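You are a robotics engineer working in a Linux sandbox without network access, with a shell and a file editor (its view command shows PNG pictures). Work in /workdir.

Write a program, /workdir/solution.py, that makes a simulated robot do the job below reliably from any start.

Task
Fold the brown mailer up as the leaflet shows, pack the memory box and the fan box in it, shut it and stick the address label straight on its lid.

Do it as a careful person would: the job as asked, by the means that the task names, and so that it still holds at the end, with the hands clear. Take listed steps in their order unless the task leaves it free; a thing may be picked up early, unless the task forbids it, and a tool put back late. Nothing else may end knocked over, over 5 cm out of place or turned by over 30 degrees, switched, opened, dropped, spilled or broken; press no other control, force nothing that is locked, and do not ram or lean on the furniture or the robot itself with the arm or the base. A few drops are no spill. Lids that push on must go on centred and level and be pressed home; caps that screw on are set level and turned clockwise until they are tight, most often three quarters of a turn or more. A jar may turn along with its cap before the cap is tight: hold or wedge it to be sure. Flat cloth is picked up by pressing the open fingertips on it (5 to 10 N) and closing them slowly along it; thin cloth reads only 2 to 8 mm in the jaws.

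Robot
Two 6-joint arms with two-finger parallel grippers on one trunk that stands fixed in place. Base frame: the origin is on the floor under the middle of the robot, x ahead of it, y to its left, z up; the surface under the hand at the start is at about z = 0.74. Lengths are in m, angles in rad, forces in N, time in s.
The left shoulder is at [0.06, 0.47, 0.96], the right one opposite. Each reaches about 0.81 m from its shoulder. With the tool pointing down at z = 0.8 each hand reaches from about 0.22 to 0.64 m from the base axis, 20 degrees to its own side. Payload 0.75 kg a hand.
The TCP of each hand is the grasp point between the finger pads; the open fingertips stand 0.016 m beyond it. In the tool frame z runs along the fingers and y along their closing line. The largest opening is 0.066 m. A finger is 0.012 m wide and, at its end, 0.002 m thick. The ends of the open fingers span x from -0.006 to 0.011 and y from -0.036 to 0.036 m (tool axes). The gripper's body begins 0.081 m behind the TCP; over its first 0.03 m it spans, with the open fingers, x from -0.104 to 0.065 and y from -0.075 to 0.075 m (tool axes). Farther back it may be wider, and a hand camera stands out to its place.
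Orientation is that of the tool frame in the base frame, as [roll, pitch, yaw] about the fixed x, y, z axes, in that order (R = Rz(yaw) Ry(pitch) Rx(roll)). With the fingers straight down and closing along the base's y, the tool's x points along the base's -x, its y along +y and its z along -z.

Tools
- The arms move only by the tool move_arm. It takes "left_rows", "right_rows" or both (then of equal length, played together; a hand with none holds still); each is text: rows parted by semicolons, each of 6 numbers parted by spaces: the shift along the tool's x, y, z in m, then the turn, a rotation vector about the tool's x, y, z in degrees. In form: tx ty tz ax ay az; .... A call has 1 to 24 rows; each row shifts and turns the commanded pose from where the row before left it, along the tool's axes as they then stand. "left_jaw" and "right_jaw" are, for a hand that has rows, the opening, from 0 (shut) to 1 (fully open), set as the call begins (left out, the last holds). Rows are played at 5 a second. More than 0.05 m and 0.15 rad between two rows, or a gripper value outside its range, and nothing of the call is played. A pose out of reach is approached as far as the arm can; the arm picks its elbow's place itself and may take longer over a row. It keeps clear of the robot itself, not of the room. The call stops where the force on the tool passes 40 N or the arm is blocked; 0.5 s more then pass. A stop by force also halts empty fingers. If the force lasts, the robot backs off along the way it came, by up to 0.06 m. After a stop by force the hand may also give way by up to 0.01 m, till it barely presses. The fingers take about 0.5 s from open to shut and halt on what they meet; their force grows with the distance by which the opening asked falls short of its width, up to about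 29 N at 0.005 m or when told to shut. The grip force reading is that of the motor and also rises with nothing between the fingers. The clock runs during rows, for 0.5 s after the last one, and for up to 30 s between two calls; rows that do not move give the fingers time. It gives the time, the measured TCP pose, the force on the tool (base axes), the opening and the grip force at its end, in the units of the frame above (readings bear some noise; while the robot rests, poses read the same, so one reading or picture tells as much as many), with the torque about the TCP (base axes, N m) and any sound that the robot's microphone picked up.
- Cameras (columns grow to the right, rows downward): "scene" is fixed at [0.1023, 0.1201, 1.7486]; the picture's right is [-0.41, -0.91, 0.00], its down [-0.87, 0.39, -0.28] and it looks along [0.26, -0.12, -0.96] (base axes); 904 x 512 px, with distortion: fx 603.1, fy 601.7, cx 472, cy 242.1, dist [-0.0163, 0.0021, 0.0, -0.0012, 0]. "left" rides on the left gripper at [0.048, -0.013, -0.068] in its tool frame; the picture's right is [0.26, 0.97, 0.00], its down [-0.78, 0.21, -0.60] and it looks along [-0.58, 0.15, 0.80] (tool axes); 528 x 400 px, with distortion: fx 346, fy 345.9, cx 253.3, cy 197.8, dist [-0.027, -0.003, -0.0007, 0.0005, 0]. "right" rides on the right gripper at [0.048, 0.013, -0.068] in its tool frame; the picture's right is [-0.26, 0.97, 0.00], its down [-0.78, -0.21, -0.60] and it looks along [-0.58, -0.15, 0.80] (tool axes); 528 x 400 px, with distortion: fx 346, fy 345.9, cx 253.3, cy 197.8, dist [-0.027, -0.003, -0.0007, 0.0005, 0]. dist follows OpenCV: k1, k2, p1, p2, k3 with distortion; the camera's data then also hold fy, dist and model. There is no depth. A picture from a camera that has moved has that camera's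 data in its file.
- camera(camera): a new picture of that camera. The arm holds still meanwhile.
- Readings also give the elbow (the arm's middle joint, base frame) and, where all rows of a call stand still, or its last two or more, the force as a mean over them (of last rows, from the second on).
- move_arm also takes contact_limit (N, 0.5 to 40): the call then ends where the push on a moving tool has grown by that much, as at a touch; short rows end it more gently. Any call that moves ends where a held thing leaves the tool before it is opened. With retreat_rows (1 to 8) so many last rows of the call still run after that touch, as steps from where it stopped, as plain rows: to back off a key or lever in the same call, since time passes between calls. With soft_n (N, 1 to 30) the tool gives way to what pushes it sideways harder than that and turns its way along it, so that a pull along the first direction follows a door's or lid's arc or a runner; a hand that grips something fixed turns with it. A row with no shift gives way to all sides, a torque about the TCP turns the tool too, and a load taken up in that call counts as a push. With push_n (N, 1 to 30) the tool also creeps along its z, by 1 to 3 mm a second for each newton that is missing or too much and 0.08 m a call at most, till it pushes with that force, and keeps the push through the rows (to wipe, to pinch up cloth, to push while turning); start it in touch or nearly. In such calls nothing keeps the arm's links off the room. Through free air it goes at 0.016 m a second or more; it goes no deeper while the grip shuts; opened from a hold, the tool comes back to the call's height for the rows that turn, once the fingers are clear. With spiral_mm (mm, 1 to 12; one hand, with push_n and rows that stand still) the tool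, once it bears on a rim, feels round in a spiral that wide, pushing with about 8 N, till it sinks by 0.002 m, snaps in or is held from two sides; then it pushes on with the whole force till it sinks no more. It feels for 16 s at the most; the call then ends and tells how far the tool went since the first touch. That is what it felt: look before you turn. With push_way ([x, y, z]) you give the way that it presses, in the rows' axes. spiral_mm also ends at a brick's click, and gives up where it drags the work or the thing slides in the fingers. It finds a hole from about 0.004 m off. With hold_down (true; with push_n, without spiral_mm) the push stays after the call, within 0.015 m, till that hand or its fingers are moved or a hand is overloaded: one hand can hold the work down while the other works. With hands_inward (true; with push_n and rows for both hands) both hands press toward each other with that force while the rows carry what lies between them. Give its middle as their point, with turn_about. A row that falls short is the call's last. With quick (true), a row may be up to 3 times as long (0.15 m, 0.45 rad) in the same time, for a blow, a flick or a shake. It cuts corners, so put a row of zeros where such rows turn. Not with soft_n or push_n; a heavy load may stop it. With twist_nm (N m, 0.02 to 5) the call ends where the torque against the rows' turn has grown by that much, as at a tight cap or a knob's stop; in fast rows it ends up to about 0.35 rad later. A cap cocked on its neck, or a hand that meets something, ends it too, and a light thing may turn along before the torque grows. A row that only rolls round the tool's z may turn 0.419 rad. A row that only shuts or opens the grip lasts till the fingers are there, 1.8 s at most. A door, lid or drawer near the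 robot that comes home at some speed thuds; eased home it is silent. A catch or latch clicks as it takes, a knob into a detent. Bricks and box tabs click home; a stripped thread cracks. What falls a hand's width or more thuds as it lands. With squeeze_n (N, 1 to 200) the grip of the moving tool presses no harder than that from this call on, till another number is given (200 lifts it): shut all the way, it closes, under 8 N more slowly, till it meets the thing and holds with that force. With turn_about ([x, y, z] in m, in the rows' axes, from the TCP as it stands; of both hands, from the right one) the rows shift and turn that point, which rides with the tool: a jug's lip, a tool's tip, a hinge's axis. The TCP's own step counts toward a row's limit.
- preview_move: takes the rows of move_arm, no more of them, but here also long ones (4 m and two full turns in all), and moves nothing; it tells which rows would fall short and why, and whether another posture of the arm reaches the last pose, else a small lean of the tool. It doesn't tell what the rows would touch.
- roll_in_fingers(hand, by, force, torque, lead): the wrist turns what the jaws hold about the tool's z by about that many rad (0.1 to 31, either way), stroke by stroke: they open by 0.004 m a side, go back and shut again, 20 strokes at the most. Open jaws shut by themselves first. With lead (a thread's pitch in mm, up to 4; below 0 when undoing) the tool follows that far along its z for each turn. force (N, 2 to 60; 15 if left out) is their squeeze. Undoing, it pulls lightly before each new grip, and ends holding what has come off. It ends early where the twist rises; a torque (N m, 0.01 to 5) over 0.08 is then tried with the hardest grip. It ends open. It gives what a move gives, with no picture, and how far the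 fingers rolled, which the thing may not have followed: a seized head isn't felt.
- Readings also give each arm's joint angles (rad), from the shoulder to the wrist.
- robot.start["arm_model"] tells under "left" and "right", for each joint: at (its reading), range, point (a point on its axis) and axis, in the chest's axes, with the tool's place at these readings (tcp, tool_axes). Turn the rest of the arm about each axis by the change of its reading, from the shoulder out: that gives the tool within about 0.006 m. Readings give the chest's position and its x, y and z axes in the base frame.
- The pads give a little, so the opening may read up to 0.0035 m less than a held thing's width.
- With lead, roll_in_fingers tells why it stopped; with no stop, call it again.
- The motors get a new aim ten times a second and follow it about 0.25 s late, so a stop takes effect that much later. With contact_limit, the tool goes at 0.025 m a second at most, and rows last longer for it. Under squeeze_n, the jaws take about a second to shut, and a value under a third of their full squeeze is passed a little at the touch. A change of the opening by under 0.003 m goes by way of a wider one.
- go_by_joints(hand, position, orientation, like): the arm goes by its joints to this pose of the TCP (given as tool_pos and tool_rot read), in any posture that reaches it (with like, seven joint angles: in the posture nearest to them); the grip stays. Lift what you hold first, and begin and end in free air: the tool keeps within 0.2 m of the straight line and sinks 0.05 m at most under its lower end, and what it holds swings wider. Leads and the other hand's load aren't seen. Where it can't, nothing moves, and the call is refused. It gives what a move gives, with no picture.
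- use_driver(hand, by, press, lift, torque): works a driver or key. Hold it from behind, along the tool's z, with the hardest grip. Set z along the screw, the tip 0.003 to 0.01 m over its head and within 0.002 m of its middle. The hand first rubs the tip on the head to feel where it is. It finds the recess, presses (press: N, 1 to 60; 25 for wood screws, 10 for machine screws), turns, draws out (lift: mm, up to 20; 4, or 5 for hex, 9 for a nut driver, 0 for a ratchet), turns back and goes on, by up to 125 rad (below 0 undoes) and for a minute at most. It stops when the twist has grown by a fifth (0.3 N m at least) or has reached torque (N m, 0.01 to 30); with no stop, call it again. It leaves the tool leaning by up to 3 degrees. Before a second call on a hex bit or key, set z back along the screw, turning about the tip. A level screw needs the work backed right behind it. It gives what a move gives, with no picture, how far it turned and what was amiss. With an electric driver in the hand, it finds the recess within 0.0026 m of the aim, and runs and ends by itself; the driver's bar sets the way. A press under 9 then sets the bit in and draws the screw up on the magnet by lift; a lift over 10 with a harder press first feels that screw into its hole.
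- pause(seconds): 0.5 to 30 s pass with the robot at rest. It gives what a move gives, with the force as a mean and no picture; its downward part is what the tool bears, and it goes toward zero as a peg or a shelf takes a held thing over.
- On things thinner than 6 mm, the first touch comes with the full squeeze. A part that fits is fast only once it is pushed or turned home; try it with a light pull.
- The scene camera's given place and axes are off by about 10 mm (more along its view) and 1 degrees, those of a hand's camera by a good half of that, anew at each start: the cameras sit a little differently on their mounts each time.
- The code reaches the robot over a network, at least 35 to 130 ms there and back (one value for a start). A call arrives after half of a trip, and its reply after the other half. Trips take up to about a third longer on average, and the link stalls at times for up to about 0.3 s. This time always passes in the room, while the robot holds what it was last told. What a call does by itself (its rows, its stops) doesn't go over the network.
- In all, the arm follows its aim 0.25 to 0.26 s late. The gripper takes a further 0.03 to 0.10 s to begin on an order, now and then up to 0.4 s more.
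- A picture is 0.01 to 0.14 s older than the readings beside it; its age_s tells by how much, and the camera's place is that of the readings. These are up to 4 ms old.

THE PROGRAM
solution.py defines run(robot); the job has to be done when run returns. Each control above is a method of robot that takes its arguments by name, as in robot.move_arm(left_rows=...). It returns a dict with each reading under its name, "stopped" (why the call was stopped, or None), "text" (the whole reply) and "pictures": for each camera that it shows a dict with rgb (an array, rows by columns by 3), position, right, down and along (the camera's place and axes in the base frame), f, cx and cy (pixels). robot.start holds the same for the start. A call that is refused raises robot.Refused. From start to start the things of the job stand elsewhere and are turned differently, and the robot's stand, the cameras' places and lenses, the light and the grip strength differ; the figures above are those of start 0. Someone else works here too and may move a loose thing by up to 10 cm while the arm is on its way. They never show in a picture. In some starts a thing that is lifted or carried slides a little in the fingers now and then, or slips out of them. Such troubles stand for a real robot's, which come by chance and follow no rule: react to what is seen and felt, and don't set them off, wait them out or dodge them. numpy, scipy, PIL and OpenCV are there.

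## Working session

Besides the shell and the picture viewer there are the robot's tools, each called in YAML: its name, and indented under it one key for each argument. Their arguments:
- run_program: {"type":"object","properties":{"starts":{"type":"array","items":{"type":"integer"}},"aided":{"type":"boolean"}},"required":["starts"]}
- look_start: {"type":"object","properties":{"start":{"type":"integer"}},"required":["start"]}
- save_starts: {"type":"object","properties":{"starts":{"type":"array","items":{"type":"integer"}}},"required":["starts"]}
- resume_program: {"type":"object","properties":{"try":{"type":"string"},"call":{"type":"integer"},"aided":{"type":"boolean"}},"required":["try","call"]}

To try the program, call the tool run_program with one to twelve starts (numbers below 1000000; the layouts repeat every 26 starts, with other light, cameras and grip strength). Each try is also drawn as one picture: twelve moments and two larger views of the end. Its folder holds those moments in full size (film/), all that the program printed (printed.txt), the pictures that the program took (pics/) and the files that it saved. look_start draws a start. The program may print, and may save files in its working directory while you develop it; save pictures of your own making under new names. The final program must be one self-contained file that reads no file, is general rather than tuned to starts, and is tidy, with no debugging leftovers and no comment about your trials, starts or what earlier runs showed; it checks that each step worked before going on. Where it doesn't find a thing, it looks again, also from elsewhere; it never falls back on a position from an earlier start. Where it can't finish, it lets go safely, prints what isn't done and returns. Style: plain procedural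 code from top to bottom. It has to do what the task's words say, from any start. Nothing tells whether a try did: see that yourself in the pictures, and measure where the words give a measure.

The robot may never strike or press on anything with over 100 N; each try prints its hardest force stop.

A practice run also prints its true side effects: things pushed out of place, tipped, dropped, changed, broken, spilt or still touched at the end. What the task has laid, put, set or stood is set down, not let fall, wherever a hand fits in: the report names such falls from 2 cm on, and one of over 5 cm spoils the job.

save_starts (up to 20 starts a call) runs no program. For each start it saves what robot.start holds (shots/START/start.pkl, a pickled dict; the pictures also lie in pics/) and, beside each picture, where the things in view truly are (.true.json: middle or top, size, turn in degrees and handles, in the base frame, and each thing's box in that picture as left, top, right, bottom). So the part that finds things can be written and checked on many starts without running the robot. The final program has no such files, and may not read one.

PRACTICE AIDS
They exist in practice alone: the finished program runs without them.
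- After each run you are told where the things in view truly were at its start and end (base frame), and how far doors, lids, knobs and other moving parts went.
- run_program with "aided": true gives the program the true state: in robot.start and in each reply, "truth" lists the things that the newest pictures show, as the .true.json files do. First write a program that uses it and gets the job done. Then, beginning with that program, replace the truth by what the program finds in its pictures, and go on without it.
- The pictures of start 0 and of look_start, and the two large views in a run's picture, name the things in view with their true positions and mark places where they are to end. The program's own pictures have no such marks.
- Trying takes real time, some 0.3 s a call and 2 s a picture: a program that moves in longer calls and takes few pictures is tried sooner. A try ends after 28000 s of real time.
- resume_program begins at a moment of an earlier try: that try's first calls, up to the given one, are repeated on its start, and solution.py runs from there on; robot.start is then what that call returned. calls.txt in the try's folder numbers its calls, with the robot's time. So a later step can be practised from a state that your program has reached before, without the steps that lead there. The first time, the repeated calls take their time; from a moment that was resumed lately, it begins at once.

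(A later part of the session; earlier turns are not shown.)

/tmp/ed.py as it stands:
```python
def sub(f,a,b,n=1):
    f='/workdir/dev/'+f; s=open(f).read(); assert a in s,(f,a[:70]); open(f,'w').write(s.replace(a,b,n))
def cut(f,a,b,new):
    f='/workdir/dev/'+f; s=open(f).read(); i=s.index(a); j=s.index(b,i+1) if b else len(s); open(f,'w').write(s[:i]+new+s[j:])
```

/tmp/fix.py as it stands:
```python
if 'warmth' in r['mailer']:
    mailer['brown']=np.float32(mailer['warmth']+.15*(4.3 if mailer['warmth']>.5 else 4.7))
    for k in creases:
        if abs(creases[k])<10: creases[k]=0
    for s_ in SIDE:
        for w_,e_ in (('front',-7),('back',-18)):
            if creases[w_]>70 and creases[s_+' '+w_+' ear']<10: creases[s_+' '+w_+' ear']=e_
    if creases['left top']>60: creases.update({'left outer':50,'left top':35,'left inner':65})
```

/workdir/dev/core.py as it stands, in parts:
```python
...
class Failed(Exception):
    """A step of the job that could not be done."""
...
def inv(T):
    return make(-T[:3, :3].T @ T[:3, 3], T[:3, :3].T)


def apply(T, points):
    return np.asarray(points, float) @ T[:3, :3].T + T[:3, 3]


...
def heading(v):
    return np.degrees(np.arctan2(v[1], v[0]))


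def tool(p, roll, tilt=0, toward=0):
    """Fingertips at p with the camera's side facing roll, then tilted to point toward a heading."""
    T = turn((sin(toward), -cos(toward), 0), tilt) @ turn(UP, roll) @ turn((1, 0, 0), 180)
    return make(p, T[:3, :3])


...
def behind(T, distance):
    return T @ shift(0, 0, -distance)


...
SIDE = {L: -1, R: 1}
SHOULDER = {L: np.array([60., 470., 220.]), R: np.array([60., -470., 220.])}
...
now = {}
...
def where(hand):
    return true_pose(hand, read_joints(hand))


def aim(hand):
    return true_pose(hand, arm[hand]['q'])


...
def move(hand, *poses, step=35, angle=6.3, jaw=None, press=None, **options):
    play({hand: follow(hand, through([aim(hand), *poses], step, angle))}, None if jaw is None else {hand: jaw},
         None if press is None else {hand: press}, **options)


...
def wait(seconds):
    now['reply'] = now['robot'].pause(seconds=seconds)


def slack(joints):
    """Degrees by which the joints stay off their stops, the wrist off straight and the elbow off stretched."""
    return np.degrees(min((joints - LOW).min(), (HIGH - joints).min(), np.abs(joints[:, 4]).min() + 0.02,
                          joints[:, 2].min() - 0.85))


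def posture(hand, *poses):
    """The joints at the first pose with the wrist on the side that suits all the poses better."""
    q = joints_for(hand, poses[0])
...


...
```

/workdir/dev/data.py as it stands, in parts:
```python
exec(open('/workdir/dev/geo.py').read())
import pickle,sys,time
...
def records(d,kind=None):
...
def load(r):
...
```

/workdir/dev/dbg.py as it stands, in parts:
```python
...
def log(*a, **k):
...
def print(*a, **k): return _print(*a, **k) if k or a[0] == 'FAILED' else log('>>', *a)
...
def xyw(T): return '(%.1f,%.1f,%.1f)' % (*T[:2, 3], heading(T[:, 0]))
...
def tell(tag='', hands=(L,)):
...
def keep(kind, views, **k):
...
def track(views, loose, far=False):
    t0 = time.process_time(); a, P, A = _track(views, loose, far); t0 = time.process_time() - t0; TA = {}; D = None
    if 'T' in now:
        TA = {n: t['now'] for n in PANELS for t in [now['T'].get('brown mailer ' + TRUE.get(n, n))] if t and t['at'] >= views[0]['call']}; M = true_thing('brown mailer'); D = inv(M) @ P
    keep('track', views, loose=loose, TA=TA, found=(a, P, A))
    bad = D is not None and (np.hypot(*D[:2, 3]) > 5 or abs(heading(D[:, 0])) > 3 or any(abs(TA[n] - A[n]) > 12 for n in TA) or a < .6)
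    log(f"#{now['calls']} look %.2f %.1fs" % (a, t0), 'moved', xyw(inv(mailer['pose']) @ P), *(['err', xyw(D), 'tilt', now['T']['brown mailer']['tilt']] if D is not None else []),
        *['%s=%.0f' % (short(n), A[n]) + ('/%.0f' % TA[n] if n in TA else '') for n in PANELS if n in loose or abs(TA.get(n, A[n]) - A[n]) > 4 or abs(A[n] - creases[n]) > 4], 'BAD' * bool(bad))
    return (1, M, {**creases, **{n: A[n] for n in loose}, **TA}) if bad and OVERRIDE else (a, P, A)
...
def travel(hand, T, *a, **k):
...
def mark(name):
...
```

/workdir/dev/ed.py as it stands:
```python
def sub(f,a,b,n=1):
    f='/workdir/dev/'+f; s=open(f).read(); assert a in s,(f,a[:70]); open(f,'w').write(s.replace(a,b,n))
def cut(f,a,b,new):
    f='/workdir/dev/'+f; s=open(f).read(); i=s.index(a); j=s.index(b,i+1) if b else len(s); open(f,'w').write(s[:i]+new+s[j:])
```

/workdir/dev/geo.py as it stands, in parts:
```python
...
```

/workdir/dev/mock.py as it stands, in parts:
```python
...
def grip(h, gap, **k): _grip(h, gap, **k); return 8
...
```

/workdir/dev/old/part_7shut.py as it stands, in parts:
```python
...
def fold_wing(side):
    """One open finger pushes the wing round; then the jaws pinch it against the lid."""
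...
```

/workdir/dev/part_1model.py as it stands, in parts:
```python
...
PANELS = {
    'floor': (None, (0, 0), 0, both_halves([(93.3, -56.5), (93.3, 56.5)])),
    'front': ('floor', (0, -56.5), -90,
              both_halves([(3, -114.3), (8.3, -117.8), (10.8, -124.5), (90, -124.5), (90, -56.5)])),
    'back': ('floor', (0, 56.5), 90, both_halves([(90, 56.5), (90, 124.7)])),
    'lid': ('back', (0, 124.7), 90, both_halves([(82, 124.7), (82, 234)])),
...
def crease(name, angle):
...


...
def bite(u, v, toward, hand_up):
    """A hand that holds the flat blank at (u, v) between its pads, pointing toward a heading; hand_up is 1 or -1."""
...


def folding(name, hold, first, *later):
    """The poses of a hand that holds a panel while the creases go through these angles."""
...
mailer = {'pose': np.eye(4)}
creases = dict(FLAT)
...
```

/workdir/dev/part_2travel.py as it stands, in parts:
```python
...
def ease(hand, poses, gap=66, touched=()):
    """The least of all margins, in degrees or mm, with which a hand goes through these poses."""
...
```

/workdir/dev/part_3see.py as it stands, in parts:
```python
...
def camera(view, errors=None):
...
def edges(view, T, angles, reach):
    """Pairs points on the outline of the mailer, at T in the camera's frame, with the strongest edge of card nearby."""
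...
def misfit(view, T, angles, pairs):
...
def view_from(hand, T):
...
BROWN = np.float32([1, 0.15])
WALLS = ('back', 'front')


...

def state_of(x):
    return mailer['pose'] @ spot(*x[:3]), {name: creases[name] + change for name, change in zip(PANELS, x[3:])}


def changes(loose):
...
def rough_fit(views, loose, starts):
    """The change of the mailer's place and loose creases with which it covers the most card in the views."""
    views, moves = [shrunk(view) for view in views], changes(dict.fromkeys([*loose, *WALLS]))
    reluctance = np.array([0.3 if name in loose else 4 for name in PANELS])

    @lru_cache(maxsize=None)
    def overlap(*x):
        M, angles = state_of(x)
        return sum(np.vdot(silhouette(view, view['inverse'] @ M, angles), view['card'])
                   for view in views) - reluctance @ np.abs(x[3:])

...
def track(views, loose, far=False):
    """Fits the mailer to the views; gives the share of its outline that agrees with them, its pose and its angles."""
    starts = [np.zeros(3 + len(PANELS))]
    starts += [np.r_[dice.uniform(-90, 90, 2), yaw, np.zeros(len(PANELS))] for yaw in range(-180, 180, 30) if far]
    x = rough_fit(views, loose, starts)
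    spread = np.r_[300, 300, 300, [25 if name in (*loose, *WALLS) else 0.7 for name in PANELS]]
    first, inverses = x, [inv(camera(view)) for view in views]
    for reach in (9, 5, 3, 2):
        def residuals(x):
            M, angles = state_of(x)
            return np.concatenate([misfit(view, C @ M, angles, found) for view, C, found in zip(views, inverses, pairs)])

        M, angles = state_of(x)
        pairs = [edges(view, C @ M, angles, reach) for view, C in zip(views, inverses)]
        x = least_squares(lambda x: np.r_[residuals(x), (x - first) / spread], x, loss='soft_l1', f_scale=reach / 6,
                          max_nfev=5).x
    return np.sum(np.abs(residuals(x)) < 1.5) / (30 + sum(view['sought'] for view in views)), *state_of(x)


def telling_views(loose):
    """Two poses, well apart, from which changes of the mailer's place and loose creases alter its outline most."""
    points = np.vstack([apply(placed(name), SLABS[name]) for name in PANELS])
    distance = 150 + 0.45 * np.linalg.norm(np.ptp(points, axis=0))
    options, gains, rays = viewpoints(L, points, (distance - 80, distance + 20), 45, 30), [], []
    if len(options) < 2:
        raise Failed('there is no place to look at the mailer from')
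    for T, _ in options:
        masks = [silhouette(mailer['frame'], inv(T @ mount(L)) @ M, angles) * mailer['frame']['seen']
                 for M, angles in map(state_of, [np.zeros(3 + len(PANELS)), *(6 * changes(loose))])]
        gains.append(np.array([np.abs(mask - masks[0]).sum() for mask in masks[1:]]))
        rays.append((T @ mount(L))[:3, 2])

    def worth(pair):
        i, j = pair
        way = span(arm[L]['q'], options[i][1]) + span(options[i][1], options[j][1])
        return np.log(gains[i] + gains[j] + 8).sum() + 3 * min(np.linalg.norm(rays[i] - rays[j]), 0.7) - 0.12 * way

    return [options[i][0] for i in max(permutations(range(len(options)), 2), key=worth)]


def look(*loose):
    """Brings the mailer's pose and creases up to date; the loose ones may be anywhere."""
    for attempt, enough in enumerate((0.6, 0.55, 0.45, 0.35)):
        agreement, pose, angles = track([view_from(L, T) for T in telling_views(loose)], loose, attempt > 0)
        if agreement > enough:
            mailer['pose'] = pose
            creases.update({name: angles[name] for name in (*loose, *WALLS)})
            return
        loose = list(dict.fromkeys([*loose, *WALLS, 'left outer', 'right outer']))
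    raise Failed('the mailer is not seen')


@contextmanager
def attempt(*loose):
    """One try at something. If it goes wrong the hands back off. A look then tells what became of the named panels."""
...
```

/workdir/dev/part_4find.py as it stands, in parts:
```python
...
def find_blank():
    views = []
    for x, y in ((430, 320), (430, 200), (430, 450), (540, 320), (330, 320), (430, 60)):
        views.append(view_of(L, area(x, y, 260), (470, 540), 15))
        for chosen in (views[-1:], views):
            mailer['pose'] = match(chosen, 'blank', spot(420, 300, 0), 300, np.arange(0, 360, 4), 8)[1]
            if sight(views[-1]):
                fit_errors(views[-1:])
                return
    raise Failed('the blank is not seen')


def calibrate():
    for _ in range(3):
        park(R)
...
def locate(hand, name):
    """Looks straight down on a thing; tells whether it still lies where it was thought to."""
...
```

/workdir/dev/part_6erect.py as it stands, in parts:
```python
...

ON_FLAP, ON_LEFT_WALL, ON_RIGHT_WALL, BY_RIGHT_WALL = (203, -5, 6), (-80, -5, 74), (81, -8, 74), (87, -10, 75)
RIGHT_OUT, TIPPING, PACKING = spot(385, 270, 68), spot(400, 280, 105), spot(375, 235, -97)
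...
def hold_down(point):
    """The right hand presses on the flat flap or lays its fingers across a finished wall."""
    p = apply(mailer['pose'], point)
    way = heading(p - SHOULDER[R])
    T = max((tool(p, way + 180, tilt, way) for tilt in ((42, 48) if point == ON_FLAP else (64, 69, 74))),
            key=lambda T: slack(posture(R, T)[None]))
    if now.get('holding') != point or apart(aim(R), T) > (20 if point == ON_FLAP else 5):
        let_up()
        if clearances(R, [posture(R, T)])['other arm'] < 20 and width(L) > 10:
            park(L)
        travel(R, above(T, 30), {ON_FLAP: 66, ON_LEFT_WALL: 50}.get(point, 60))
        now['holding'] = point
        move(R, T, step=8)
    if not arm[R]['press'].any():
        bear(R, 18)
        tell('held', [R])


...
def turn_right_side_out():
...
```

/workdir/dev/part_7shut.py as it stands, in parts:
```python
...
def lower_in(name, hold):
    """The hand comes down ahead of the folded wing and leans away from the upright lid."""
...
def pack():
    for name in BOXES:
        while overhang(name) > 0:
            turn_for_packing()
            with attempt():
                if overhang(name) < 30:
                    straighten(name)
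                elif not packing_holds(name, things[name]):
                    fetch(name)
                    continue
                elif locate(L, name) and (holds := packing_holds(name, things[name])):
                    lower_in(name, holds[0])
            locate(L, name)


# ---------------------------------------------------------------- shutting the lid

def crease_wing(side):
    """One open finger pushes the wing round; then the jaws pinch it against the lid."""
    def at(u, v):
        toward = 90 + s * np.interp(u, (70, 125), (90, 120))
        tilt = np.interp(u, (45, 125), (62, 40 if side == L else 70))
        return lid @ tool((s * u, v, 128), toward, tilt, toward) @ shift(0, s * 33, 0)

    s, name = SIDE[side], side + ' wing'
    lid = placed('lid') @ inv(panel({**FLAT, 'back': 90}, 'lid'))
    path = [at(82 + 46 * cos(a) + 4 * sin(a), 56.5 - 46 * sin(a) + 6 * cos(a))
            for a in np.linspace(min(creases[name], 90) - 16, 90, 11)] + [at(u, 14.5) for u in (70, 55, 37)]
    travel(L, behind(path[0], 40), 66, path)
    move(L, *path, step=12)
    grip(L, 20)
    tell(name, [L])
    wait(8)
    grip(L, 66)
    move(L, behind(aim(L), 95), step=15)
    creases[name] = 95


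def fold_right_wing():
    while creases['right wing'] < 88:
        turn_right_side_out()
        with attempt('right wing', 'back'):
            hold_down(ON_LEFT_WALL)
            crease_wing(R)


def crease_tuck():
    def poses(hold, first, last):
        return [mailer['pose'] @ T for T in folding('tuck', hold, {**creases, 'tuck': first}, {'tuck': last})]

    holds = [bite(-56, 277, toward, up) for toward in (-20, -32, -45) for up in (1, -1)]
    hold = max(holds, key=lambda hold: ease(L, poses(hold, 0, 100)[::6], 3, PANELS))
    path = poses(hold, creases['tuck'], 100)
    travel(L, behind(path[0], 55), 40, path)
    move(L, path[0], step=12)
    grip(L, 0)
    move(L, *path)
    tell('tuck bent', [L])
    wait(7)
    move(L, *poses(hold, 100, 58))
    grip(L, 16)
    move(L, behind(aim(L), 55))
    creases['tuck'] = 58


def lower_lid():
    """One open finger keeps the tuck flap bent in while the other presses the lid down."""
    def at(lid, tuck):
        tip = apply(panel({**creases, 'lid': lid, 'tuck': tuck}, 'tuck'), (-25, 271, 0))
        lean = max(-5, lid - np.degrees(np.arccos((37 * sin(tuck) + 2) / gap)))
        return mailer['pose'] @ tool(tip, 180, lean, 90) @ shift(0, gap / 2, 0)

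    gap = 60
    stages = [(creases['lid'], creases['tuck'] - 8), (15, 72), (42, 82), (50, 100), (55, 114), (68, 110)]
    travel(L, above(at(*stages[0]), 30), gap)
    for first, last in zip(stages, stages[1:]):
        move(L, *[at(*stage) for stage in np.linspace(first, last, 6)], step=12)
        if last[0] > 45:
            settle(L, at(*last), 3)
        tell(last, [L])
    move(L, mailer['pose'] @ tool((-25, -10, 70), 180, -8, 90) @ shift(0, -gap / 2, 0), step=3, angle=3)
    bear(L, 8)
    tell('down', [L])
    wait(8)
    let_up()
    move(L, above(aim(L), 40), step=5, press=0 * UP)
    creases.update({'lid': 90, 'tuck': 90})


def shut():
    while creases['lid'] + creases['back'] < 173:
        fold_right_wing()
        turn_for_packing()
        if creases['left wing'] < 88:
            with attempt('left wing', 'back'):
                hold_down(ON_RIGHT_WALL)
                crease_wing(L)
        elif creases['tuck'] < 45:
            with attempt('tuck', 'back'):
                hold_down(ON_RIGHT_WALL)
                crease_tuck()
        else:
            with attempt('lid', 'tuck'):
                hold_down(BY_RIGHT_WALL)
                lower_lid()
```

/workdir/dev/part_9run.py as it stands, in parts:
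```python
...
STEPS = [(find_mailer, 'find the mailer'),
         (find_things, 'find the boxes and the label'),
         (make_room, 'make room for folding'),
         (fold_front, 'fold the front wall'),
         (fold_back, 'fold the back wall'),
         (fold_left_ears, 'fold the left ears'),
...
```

View /tmp/a.png

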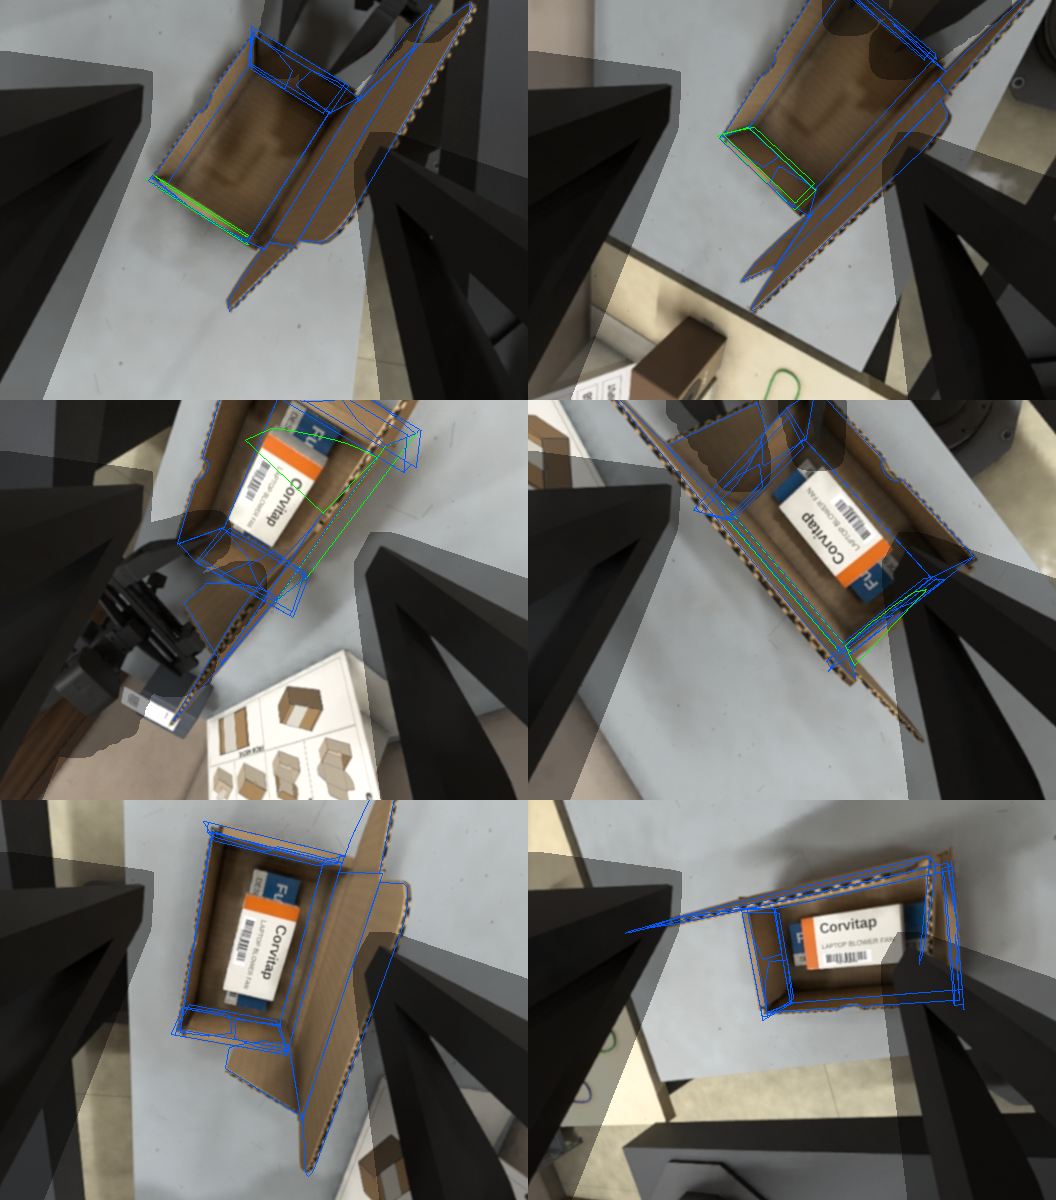

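```bash
cd /workdir/dev; python3 - <<'E'
from ed import *
f='part_3see.py'
sub(f,"WALLS = ('back', 'front')\n","")
sub(f,"def state_of(x):",'''def swaying():
    """The creases that give at a touch."""
    return ('lid',) if creases['left outer'] > 80 else ('back', 'front')


def state_of(x):''')
sub(f,"changes(dict.fromkeys([*loose, *WALLS]))","changes(dict.fromkeys([*loose, *swaying()]))")
cut(f,"    spread = np.r_[300","def telling_views",'''    spread = np.r_[300, 300, 300, [8 if name in loose else 2 if name in (*swaying(), 'back') else 0.4 for name in PANELS]]
    first, inverses = x, [inv(camera(view)) for view in views]

    def misses(x):
        M, angles = state_of(x)
        return np.concatenate([misfit(view, C @ M, angles, found) for view, C, found in zip(views, inverses, pairs)])

    def residuals(x):
        miss = misses(x)
        return np.r_[miss / (1 + (6 * miss / reach) ** 2) ** 0.25, (x - first) / spread]

    for reach in (9, 7, 5, 3, 2):
        M, angles = state_of(x)
        pairs = [edges(view, C @ M, angles, reach) for view, C in zip(views, inverses)]
        x = least_squares(residuals, x, max_nfev=5).x
    return np.sum(np.abs(misses(x)) < 1.5) / (30 + sum(view['sought'] for view in views)), *state_of(x)


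''')
cut(f,"    for attempt, enough in enumerate","@contextmanager",'''    views = []
    for enough in (0.72, 0.62, 0.52, 0.42):
        views = views[-2:] + [view_from(L, T) for T in telling_views(loose)]
        agreement, pose, angles = track(views, loose, len(views) > 2)
        if agreement > enough:
            mailer['pose'] = pose
            creases.update({name: angles[name] for name in (*loose, *swaying(), 'back')})
            return
        loose = list(dict.fromkeys([*loose, *swaying()]))
    raise Failed('the mailer is not seen')


''')
sub(f,"*(6 * changes(loose))])]","*(6 * changes(loose)), *(-40 * changes(loose)[3:])])]")
sub('dbg.py',"any(abs(TA[n] - A[n]) > 12 for n in TA) or a < .6)","any(abs(TA[n] - A[n]) > 12 for n in TA if n not in dull) or a < .6)")
sub('dbg.py',"    keep('track', views","    dull = [s + p for s in SIDE for p in (' top', ' inner') if creases[s + ' top'] > 75]\n    keep('track', views")
sub('dbg.py',"for n in PANELS if n in loose or abs(TA.get(n, A[n]) - A[n]) > 4 or abs(A[n] - creases[n]) > 4]","for n in PANELS if n in loose or n not in dull and (abs(TA.get(n, A[n]) - A[n]) > 4 + 7 * ('ear' in n) or abs(A[n] - creases[n]) > 4)]")
sub('dbg.py',"xyw(D), 'tilt', now['T']['brown mailer']['tilt']]","xyw(D) + 't%d' % now['T']['brown mailer']['tilt']]")
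E
cd ..; python3 dev/tt.py '054_start26' 054_start43 '05[6-9]_*'
```

```text
054_start26 223 0.84 (0.2,2.2,0.0) f=80>67/80 lbe=87>87/84 BAD
054_start26 309 0.89 (-1.4,1.2,-0.1) lo=50>52/nan li=65>77/64 BAD
054_start26 325 0.84 (-1.5,0.8,-0.1) lfe=91>91/85 lo=50>53/nan li=65>77/58 BAD
054_start26 337 0.78 (-1.5,0.5,0.5) lo=50>47/nan li=65>76/54 BAD
054_start26 350 0.85 (-1.1,0.9,-0.1) lo=50>49/nan li=65>78/54 BAD
054_start26 366 0.90 (-0.7,0.8,0.1) lo=50>54/nan li=65>72/58 BAD
054_start26 382 0.91 (-0.4,0.1,0.2) lo=50>53/nan li=65>73/58 BAD
054_start26 397 0.88 (-0.9,0.7,0.2) lo=50>53/nan li=65>76/58 BAD
056_start43 316 0.81 (-0.1,-0.1,0.4) lo=54>54/nan li=60>61/38 BAD
056_start43 328 0.86 (0.2,0.3,0.1) lo=54>55/nan li=38>60/39 BAD
056_start43 341 0.86 (-0.1,0.3,-0.1) lfe=92>92/83 lo=55>55/nan li=39>62/40 BAD
056_start43 352 0.87 (0.3,-0.8,-0.4) lo=55>54/nan li=40>64/40 BAD
058_start43 366 0.71 (-0.6,-0.9,-0.3) rt=0>0/9 ri=-20>-19/1 rw=0>0/9 BAD
059_start43 508 0.80 (0.4,-1.1,0.2) b=91>91/91 lw=95>102/4 rbe=84>84/90 BAD
059_start43 538 0.47 (8.6,2.1,0.5) b=91>111/91 l=0>-21/10 lw=95>9/4 rbe=84>84/90 ri=90>90/85 BAD
059_start43 584 0.74 (0.2,0.5,0.9) lw=120>120/3 ri=90>90/84 rw=95>95/77 BAD
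62 looks 16 bad; rms [1.3 0.9 0.3]
```

```bash
cd /workdir/dev; python3 - <<'E'
from ed import *
f='part_7shut.py'
cut(f,"def crease_tuck():","def lower_lid",'')
sub(f,"def crease_wing(side):",'''def bend(name, holds, angle, seconds):
    """Takes a flap of the upright lid between the pads, in the best of these ways, and turns it about its crease."""
    def poses(hold, first, last):
        return [mailer['pose'] @ T for T in folding(name, hold, {**creases, name: first}, {name: last})]

    hold = max(holds, key=lambda hold: ease(L, poses(hold, 0, angle)[::3], 3, [name]))
    log(name, 'ease %.0f' % ease(L, poses(hold, 0, angle)[::3], 3, [name]), '%.0f' % heading(hold[:, 2]))
    path, rest = poses(hold, creases[name], angle), 0.64 * (angle - 10)
    travel(L, behind(path[0], 55), 40, path)
    move(L, path[0], step=12)
    grip(L, 0)
    move(L, *path)
    tell(name + ' bent', [L])
    wait(seconds)
    move(L, *poses(hold, angle, rest))
    grip(L, 16)
    move(L, behind(aim(L), 55))
    creases[name] = rest


def crease_wing(side):''')
sub(f,'''def fold_right_wing():
    while creases['right wing'] < 88:
        turn_right_side_out()
        with attempt('right wing', 'back'):
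            hold_down(ON_LEFT_WALL)
            crease_wing(R)
''','''def fold_wing(side, held):
    """The fresh crease is broken in the grip, as a push hard enough for that would turn the tray."""
    s, name = SIDE[side], side + ' wing'
    with attempt(name):
        hold_down(held)
        if creases[name] < 20:
            bend(name, [bite(s * 120, 194, -90 - s * slant, up) for slant in (20, 40, 60) for up in (1, -1)], 65, 1)
        crease_wing(side)


def fold_right_wing():
    while creases['right wing'] < 88:
        turn_right_side_out()
        fold_wing(R, ON_LEFT_WALL)
''')
sub(f,'''            with attempt('left wing', 'back'):
                hold_down(ON_RIGHT_WALL)
                crease_wing(L)
''','''            fold_wing(L, ON_RIGHT_WALL)
''')
sub(f,"attempt('tuck', 'back')","attempt('tuck')")
sub(f,"                crease_tuck()\n","                bend('tuck', [bite(-56, 277, toward, up) for toward in (-20, -32, -45) for up in (1, -1)], 100, 7)\n")
sub(f,"min(creases[name], 90) - 16","min(creases[name], 90) - 20")
E
./b -; ./m "0 1 17" F P; grep -h ease /tmp/m{0,1}/log.txt; ./b - 054_start26:fold_left_ears 059_start43:pack
```

```text
23:40:32
1  824/ 10 {SWEPT fold_front: {leaflet: 5}, drag: 96, sets: rm lm rf lf }
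0  846/ 12 {sets: rf rm lm rf lf , drag: 67}
17  764/ 10 {sets: lm rf lf }
  #55 crease l(-35,-15,24)e(0,0,0)F(-0,-0,0)w0.0
  #133 eased l(-50,-15,94)e(0,0,0)F(0,-0,0)w0.0
right wing ease 23 -130
left wing ease 24 -70
tuck ease 10 -45
  #43 crease l(-35,-15,24)e(0,0,0)F(1,-0,1)w0.0
  #121 eased l(-50,-15,94)e(0,0,0)F(1,0,1)w0.0
right wing ease 23 -130
left wing ease 24 -70
tuck ease 10 -45
23:40:53runs/054_start26/state_fold_left_ears.pkl clock 540.9 ['256', '540.9', 's']
runs/059_start43/state_pack.pkl clock 994.4 ['463', '994.4', 's']
```

```bash
cd /workdir/dev; python3 - <<'E'
from ed import *
sub('part_7shut.py',"                    lower_in(name, holds[0])\n            locate(L, name)\n","                    lower_in(name, holds[0])\n            look()\n            locate(L, name)\n")
E
cat > extra.py <<'E'
_shut = shut
def shut(): look(); _shut()
STEPS[11] = (shut, '')
E
./b - 054_start26:fold_left_ears 059_start43:pack; rm extra.py; ./m 17 F
```

```text
23:41:01
17  764/ 10 {sets: lm rf lf }runs/054_start26/state_fold_left_ears.pkl clock 540.9 ['256', '540.9', 's']
runs/059_start43/state_pack.pkl clock 994.4 ['463', '994.4', 's']
```

resume_program:
  try: "059_start43"
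  call: 463
  aided: true

```text
start 43: the program ran to its end; ended at 1354 s after 191 calls; force stops 3, the hardest at 41 N; side effects: none; picture: runs/060_start43/film.png
truly, at the start (base frame, m): brown mailer middle [0.418, 0.257, 0.741], turned -78.0 degrees; memory box middle [0.375, -0.023, 0.748], turned -9.0 degrees; brown mailer inside top [0.422, 0.258, 0.743], turned -78.0 degrees; fan box middle [0.352, -0.138, 0.751], turned 154.0 degrees; address label middle [0.38, -0.269, 0.815], turned -83.0 degrees; brown mailer right front ear middle [0.354, 0.126, 0.741], turned to -0.0 degrees (shut 90.0, open 0.0); brown mailer front wall middle [0.33, 0.238, 0.741], turned to 0.0 degrees (shut 90.0, open 0.0); brown mailer right outer wall middle [0.444, 0.132, 0.741], turned to -0.0 degrees (shut 90.0, open 0.0); brown mailer right wall top middle [0.452, 0.095, 0.741], turned to 0.0 degrees (shut 90.0, open 0.0); brown mailer right inner wall middle [0.459, 0.059, 0.741], turned to 0.0 degrees (shut 90.0, open 0.0); brown mailer left front ear middle [0.308, 0.351, 0.741], turned to -0.0 degrees (shut 90.0, open 0.0); label feeder middle [0.405, -0.266, 0.777], turned -83.0 degrees; brown mailer right back ear middle [0.529, 0.162, 0.741], turned to 0.0 degrees (shut 90.0, open 0.0); brown mailer back wall middle [0.507, 0.275, 0.741], turned to -0.0 degrees (shut 90.0, open 0.0); brown mailer left outer wall middle [0.392, 0.382, 0.741], turned to -0.0 degrees (shut 90.0, open 0.0); brown mailer left wall top middle [0.385, 0.418, 0.741], turned to 0.0 degrees (shut 90.0, open 0.0)
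truly, at the end (base frame, m): brown mailer middle [0.387, 0.228, 0.741], turned -98.0 degrees; memory box middle [0.418, 0.224, 0.751], turned -98.0 degrees; brown mailer inside top [0.391, 0.227, 0.743], turned -98.0 degrees; fan box middle [0.415, 0.221, 0.771], turned -98.0 degrees; address label middle [0.38, -0.269, 0.815], turned -83.0 degrees; brown mailer tuck flap middle [0.39, 0.227, 0.918], turned to 74.9 degrees (shut 90.0, open 0.0); brown mailer lid middle [0.432, 0.221, 0.863], turned to 12.5 degrees (shut 90.0, open 0.0); brown mailer left lid wing middle [0.418, 0.305, 0.858], turned to 92.0 degrees (shut 90.0, open 0.0); brown mailer right lid wing middle [0.396, 0.143, 0.858], turned to 88.8 degrees (shut 90.0, open 0.0); brown mailer left wall top middle [0.399, 0.317, 0.809], turned to 92.6 degrees (shut 90.0, open 0.0); brown mailer right wall top middle [0.375, 0.138, 0.809], turned to 94.2 degrees (shut 90.0, open 0.0); brown mailer front wall middle [0.328, 0.236, 0.775], turned to 84.8 degrees (shut 90.0, open 0.0); brown mailer back wall middle [0.443, 0.22, 0.776], turned to 89.8 degrees (shut 90.0, open 0.0); brown mailer left inner wall middle [0.399, 0.313, 0.776], turned to 86.8 degrees (shut 90.0, open 0.0); brown mailer left front ear middle [0.365, 0.322, 0.776], turned to 89.5 degrees (shut 90.0, open 0.0); brown mailer right inner wall middle [0.375, 0.142, 0.776], turned to 85.2 degrees (shut 90.0, open 0.0)
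truly, parts that move: brown mailer right front ear turns from 90 (shut) to 0 (open) degrees: -0 at the start, -0 to 90.1 on the way, 89.5 at the end; brown mailer front wall turns from 90 (shut) to 0 (open) degrees: 0 at the start, 0 to 85.3 on the way, 84.8 at the end; brown mailer right outer wall turns from 90 (shut) to 0 (open) degrees: -0 at the start, -0 to 90.4 on the way, 89.6 at the end; brown mailer right wall top turns from 90 (shut) to 0 (open) degrees: 0 at the start, 0 to 95.9 on the way, 94.2 at the end; brown mailer right inner wall turns from 90 (shut) to 0 (open) degrees: 0 at the start, 0 to 111.1 on the way, 85.2 at the end; brown mailer left front ear turns from 90 (shut) to 0 (open) degrees: -0 at the start, -0 to 89.5 on the way, 89.5 at the end; brown mailer right back ear turns from 90 (shut) to 0 (open) degrees: 0 at the start, 0 to 90.1 on the way, 89.5 at the end; brown mailer back wall turns from 90 (shut) to 0 (open) degrees: -0 at the start, -0 to 90.9 on the way, 89.8 at the end
FAILED shut
```

```bash
cd /workdir; cut -c1-150 runs/060_start43/log.txt | grep -v '^    \|File' | head -36
```

```text
#470 look 0.79 0.4s moved (-1.1,-3.1,1.4) err (0.4,1.4,-0.1)t0 
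  #473 held r(80,-11,74)e(-1,-3,-0)F(-3,1,21)w60.4
left wing ease 26 -30
  #477 left wing bent l(-99,36,141)e(-1,2,-1)F(-2,5,-4)w2.1 lw=64
  #484 left wing l(-34,58,128)e(3,-0,-0)F(-1,2,4)w19.1 lw=162
#493 look 0.81 0.3s moved (-0.6,-2.4,-0.0) err (-0.4,-0.0,-0.1)t0 lw=93/92 
tuck ease 10 -45
  #498 tuck bent l(-56,32,176)e(0,-1,1)F(0,-5,8)w2.0 t=100 lw=92
#509 look 0.84 0.4s moved (0.5,2.5,0.3) err (0.2,2.5,0.2)t0 t=55/58 
  #513 held r(87,-11,72)e(-0,-1,-3)F(-0,-1,21)w60.5 M(1,-3,1)t1 t=58 rt=94 ri=87
  #515 (15, 72) l(-26,43,184)e(-1,4,2)F(3,9,2)w59.9 M(1,-3,1)t1 l=11 t=76
  #516 (42, 82) l(-27,-3,142)e(-2,2,3)F(2,7,2)w59.9 M(1,-3,1)t0 l=39 t=89
  #519 (50, 100) l(-25,-4,120)e(-0,3,4)F(2,5,3)w60.2 M(1,-3,1)t0 t=111
  #521 (55, 114) l(-25,0,107)e(0,2,1)F(-0,-0,5)w60.2 M(2,-3,1)t0 t=122
  #526 (68, 110) l(-25,-8,94)e(-2,13,9)F(2,10,4)w61.7 M(1,-4,1)t0 l=51
  !! 528 {'stopped': 'stopped in row 3 (left hand): the force on the tool passed its limit at 40 N (the readings are from after the '}
>> Trying again: stopped in row 3 (left hand): the force on the tool passed its limit at 40 N (the readings are from after the stop); the commanded po
#537 look 0.82 0.5s moved (2.5,-3.3,0.7) err (0.6,-0.0,-0.1)t0 l=27/28 t=70/72 
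  #538 held r(86,-10,70)e(2,-1,-1)F(-1,-1,16)w60.2 l=28 t=72
  #541 (15, 72) l(-26,35,180)e(-1,1,-1)F(-4,-8,-1)w60.2
  #542 (42, 82) l(-25,-7,138)e(-0,2,2)F(2,7,1)w60.6 l=45 t=80
  #545 (50, 100) l(-25,-8,116)e(1,2,3)F(3,5,3)w60.6 t=105
  #547 (55, 114) l(-25,-3,104)e(0,1,0)F(-1,0,5)w60.9 l=49 t=116
  #552 (68, 110) l(-24,-6,95)e(3,20,17)F(1,10,17)w61.3 t=120
  !! 554 {'stopped': 'stopped in row 3 (left hand): the force on the tool passed its limit at 40 N (the readings are from after the '}
>> Trying again: stopped in row 3 (left hand): the force on the tool passed its limit at 40 N (the readings are from after the stop); the commanded po
#563 look 0.82 0.5s moved (2.3,-0.2,0.8) err (0.8,0.6,-0.3)t0 l=26/28 t=71/73 
  #568 held r(88,-8,72)e(1,2,-3)F(-6,3,18)w60.7 l=28 t=73
  #571 (15, 72) l(-26,27,177)e(-1,-0,-1)F(-4,-8,-2)w60.1
  #572 (42, 82) l(-24,-12,135)e(1,1,3)F(2,4,3)w60.1 l=45 t=81
  #575 (50, 100) l(-24,-12,113)e(2,2,4)F(3,5,3)w60.6 l=48 t=103
  #579 (55, 114) l(-25,-6,102)e(2,8,6)F(4,10,2)w61.2 t=117
  #584 (68, 110) l(-24,-5,94)e(4,23,21)F(0,10,21)w61.7 t=122
  !! 586 {'stopped': 'stopped in row 3 (left hand): the force on the tool passed its limit at 41 N (the readings are from after the '}
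>> Trying again: stopped in row 3 (left hand): the force on the tool passed its limit at 41 N (the readings are from after the stop); the commanded po
#596 look 0.85 0.5s moved (2.9,-1.5,0.2) err (1.6,-0.0,-0.1)t0 l=28/29 t=71/73 
```

```bash
cd /workdir; python3 - <<'E'
import sys; sys.path.insert(0,'dev')
from data import *
for r in records('runs/060_start43','track'):
    if r['calls']!=537: continue
    load(r); T=inv(mailer['pose'])@where(R); print(T[:3])
    for s in (1,-1): print(apply(T,[(-5,s*30,0),(5,s*30,0)]))
    for tilt in (64,69,74):
      for dw in (0,9,18):
        p=apply(PACKING,BY_RIGHT_WALL); way=heading(p-SHOULDER[R])+dw; T=tool(p,way+180,tilt,way); q=posture(R,T); print(tilt,dw,round(way),np.degrees(q).round(),round(slack(q[None])),round(np.linalg.norm(apply(T,(0,0,-217))-SHOULDER[R])))
E
python3 dev/tv.py 060_start43:537
```

```text
[[  0.4  -0.3  -0.9  86.8]
 [ -0.1  -0.9   0.3 -11.6]
 [ -0.9   0.   -0.4  71.6]]
[[ 74.7 -39.1  76.5]
 [ 78.3 -40.5  67.2]]
[[95.2 17.3 76. ]
 [98.8 15.9 66.8]]
64 0 65 [ 64.  49.  81.   0. -12.   3.] 14 494
64 9 74 [ 61.  50.  80. -40. -15.  36.] 16 497
64 18 83 [ 58.  51.  77. -66. -22.  56.] 18 507
69 0 65 [ 64.  50.  83.   0. -20.   3.] 19 488
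69 9 74 [ 61.  51.  82. -29. -22.  26.] 18 492
69 18 83 [ 57.  53.  78. -54. -27.  43.] 16 502
74 0 65 [ 64.  52.  84.   0. -28.   3.] 17 485
74 9 74 [ 61.  53.  83. -24. -29.  20.] 16 489
74 18 83 [ 57.  54.  79. -45. -33.  35.] 15 499
0.8225108225108225
```

View /tmp/a.png

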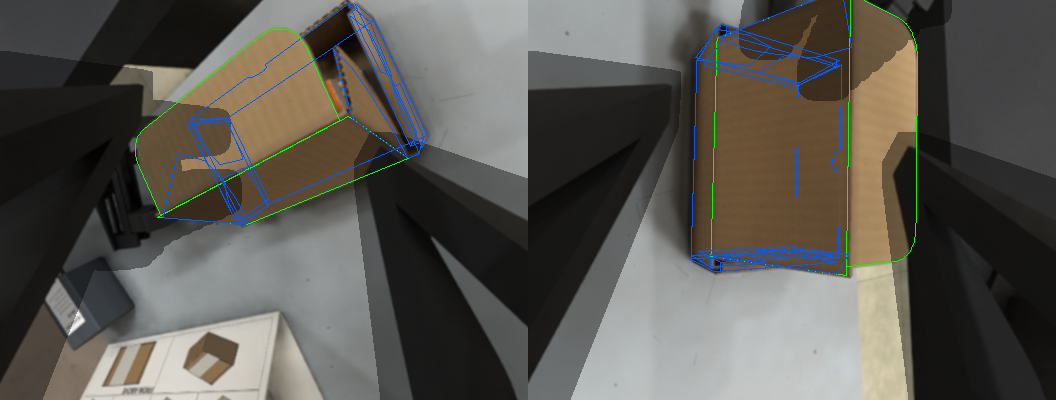

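```bash
cd /workdir/dev; python3 - <<'E'
from ed import *
f='part_6erect.py'
cut(f,"    p = apply(mailer['pose'], point)\n","    if now.get('holding') != point",'''    p = apply(mailer['pose'], point)
    way = heading(p - SHOULDER[R] if point == ON_FLAP else -point[0] * mailer['pose'][:, 0])
    T = tool(p, way + 180, 45 if point == ON_FLAP else 69, way)
''')
sub(f,"(87, -10, 75)","(88, -10, 75)")
E
cat > extra.py <<'E'
_shut = shut
def shut(): look(); _shut()
STEPS[11] = (shut, '')
_lower = lower_lid
def lower_lid():
    if 'prelid' not in now['marks']: mark('prelid')
    _lower()
E
./b - 054_start26:fold_left_ears 059_start43:pack; rm extra.py; ./m all F | grep -v "^[0-9]*  [0-9]*/"; ./m "1 17" F
```

```text
23:54:00
17  766/ 10 {sets: lm rf lf }
1  825/ 12 {SWEPT fold_front: {leaflet: 5}, drag: 96, sets: rm lm rf lf }runs/054_start26/state_fold_left_ears.pkl clock 540.9 ['256', '540.9', 's']
runs/059_start43/state_pack.pkl clock 994.4 ['463', '994.4', 's']
```

```bash
cd /workdir && ls dev runs | tail -50 && wc -l solution.py dev/*.py && cat dev/extra.py
```

```text
024_start0
025_start0
026_start0
027_start0
028_start0
029_start0
030_start0
031_start0
032_start0
033_start0
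034_start0
035_start0
036_start0
037_start0
038_start0
039_start0
040_start0
041_start0
042_start0
043_start0
044_start0
045_start0
046_start0
047_start0
048_start0
049_start0
050_start0
051_start0
052_start0
053_start10
053_start12
053_start15
053_start16
053_start2
053_start20
053_start21
053_start3
053_start5
053_start6
053_start7
053_start8
054_start26
054_start33
054_start43
055_start43
056_start43
057_start43
058_start43
059_start43
060_start43
  2135 solution.py
    29 dev/calfit.py
    38 dev/calfit2.py
    50 dev/calfit3.py
    16 dev/caltest.py
     1 dev/calvals.py
   385 dev/core.py
    24 dev/data.py
   110 dev/dbg.py
     4 dev/ed.py
    57 dev/flatfit.py
    21 dev/geo.py
    18 dev/kin.py
    25 dev/layouts.py
    84 dev/mock.py
    12 dev/mont.py
    52 dev/opt.py
    69 dev/part_1model.py
   166 dev/part_2travel.py
   332 dev/part_3see.py
   158 dev/part_4find.py
    98 dev/part_5boxes.py
   490 dev/part_6erect.py
   168 dev/part_7shut.py
   113 dev/part_8label.py
    35 dev/part_9run.py
    11 dev/top.py
    17 dev/tt.py
    14 dev/tv.py
  4732 totalcat: dev/extra.py: No such file or directory
```

resume_program:
  try: "059_start43"
  call: 463
  aided: true

```text
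start 43: the program ran to its end; ended at 1383 s after 199 calls; force stops 0; side effects: mailer left dust is still touched; picture: runs/061_start43/film.png
truly, at the start (base frame, m): brown mailer middle [0.418, 0.257, 0.741], turned -78.0 degrees; memory box middle [0.375, -0.023, 0.748], turned -9.0 degrees; brown mailer inside top [0.422, 0.258, 0.743], turned -78.0 degrees; fan box middle [0.352, -0.138, 0.751], turned 154.0 degrees; address label middle [0.38, -0.269, 0.815], turned -83.0 degrees; brown mailer right front ear middle [0.354, 0.126, 0.741], turned to -0.0 degrees (shut 90.0, open 0.0); brown mailer front wall middle [0.33, 0.238, 0.741], turned to 0.0 degrees (shut 90.0, open 0.0); brown mailer right outer wall middle [0.444, 0.132, 0.741], turned to -0.0 degrees (shut 90.0, open 0.0); brown mailer right wall top middle [0.452, 0.095, 0.741], turned to 0.0 degrees (shut 90.0, open 0.0); brown mailer right inner wall middle [0.459, 0.059, 0.741], turned to 0.0 degrees (shut 90.0, open 0.0); brown mailer left front ear middle [0.308, 0.351, 0.741], turned to -0.0 degrees (shut 90.0, open 0.0); label feeder middle [0.405, -0.266, 0.777], turned -83.0 degrees; brown mailer right back ear middle [0.529, 0.162, 0.741], turned to 0.0 degrees (shut 90.0, open 0.0); brown mailer back wall middle [0.507, 0.275, 0.741], turned to -0.0 degrees (shut 90.0, open 0.0); brown mailer left outer wall middle [0.392, 0.382, 0.741], turned to -0.0 degrees (shut 90.0, open 0.0); brown mailer left wall top middle [0.385, 0.418, 0.741], turned to 0.0 degrees (shut 90.0, open 0.0)
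truly, at the end (base frame, m): brown mailer middle [0.403, 0.228, 0.768], turned -92.0 degrees; memory box middle [0.435, 0.213, 0.762], turned -92.0 degrees; brown mailer inside top [0.407, 0.228, 0.767], turned -92.0 degrees; fan box middle [0.442, 0.189, 0.779], turned -92.0 degrees; address label middle [0.38, -0.269, 0.815], turned -83.0 degrees; brown mailer left lid wing middle [0.486, 0.318, 0.857], turned to 61.7 degrees (shut 90.0, open 0.0); brown mailer left wall top middle [0.439, 0.317, 0.828], turned to 92.2 degrees (shut 90.0, open 0.0); brown mailer right front ear middle [0.387, 0.138, 0.811], turned to 89.5 degrees (shut 90.0, open 0.0); brown mailer left front ear middle [0.395, 0.318, 0.811], turned to 89.5 degrees (shut 90.0, open 0.0); brown mailer right wall top middle [0.431, 0.136, 0.828], turned to 93.1 degrees (shut 90.0, open 0.0); brown mailer left inner wall middle [0.423, 0.313, 0.798], turned to 87.2 degrees (shut 90.0, open 0.0); brown mailer left outer wall middle [0.423, 0.32, 0.798], turned to 89.6 degrees (shut 90.0, open 0.0); brown mailer right inner wall middle [0.415, 0.141, 0.798], turned to 86.2 degrees (shut 90.0, open 0.0); brown mailer right outer wall middle [0.415, 0.134, 0.798], turned to 89.6 degrees (shut 90.0, open 0.0); brown mailer front wall middle [0.369, 0.229, 0.824], turned to 90.9 degrees (shut 90.0, open 0.0); brown mailer tuck flap middle [0.492, 0.224, 0.922], turned to 67.5 degrees (shut 90.0, open 0.0)
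truly, parts that move: brown mailer right front ear turns from 90 (shut) to 0 (open) degrees: -0 at the start, -0 to 89.7 on the way, 89.5 at the end; brown mailer front wall turns from 90 (shut) to 0 (open) degrees: 0 at the start, 0 to 91.1 on the way, 90.9 at the end; brown mailer right outer wall turns from 90 (shut) to 0 (open) degrees: -0 at the start, -0 to 89.8 on the way, 89.6 at the end; brown mailer right wall top turns from 90 (shut) to 0 (open) degrees: 0 at the start, 0 to 95 on the way, 93.1 at the end; brown mailer right inner wall turns from 90 (shut) to 0 (open) degrees: 0 at the start, 0 to 99.1 on the way, 86.2 at the end; brown mailer left front ear turns from 90 (shut) to 0 (open) degrees: -0 at the start, -0 to 89.5 on the way, 89.5 at the end; brown mailer right back ear turns from 90 (shut) to 0 (open) degrees: 0 at the start, 0 to 89.6 on the way, 89.5 at the end; brown mailer back wall turns from 90 (shut) to 0 (open) degrees: -0 at the start, -0 to 91.2 on the way, 84.9 at the end
FAILED shut
```

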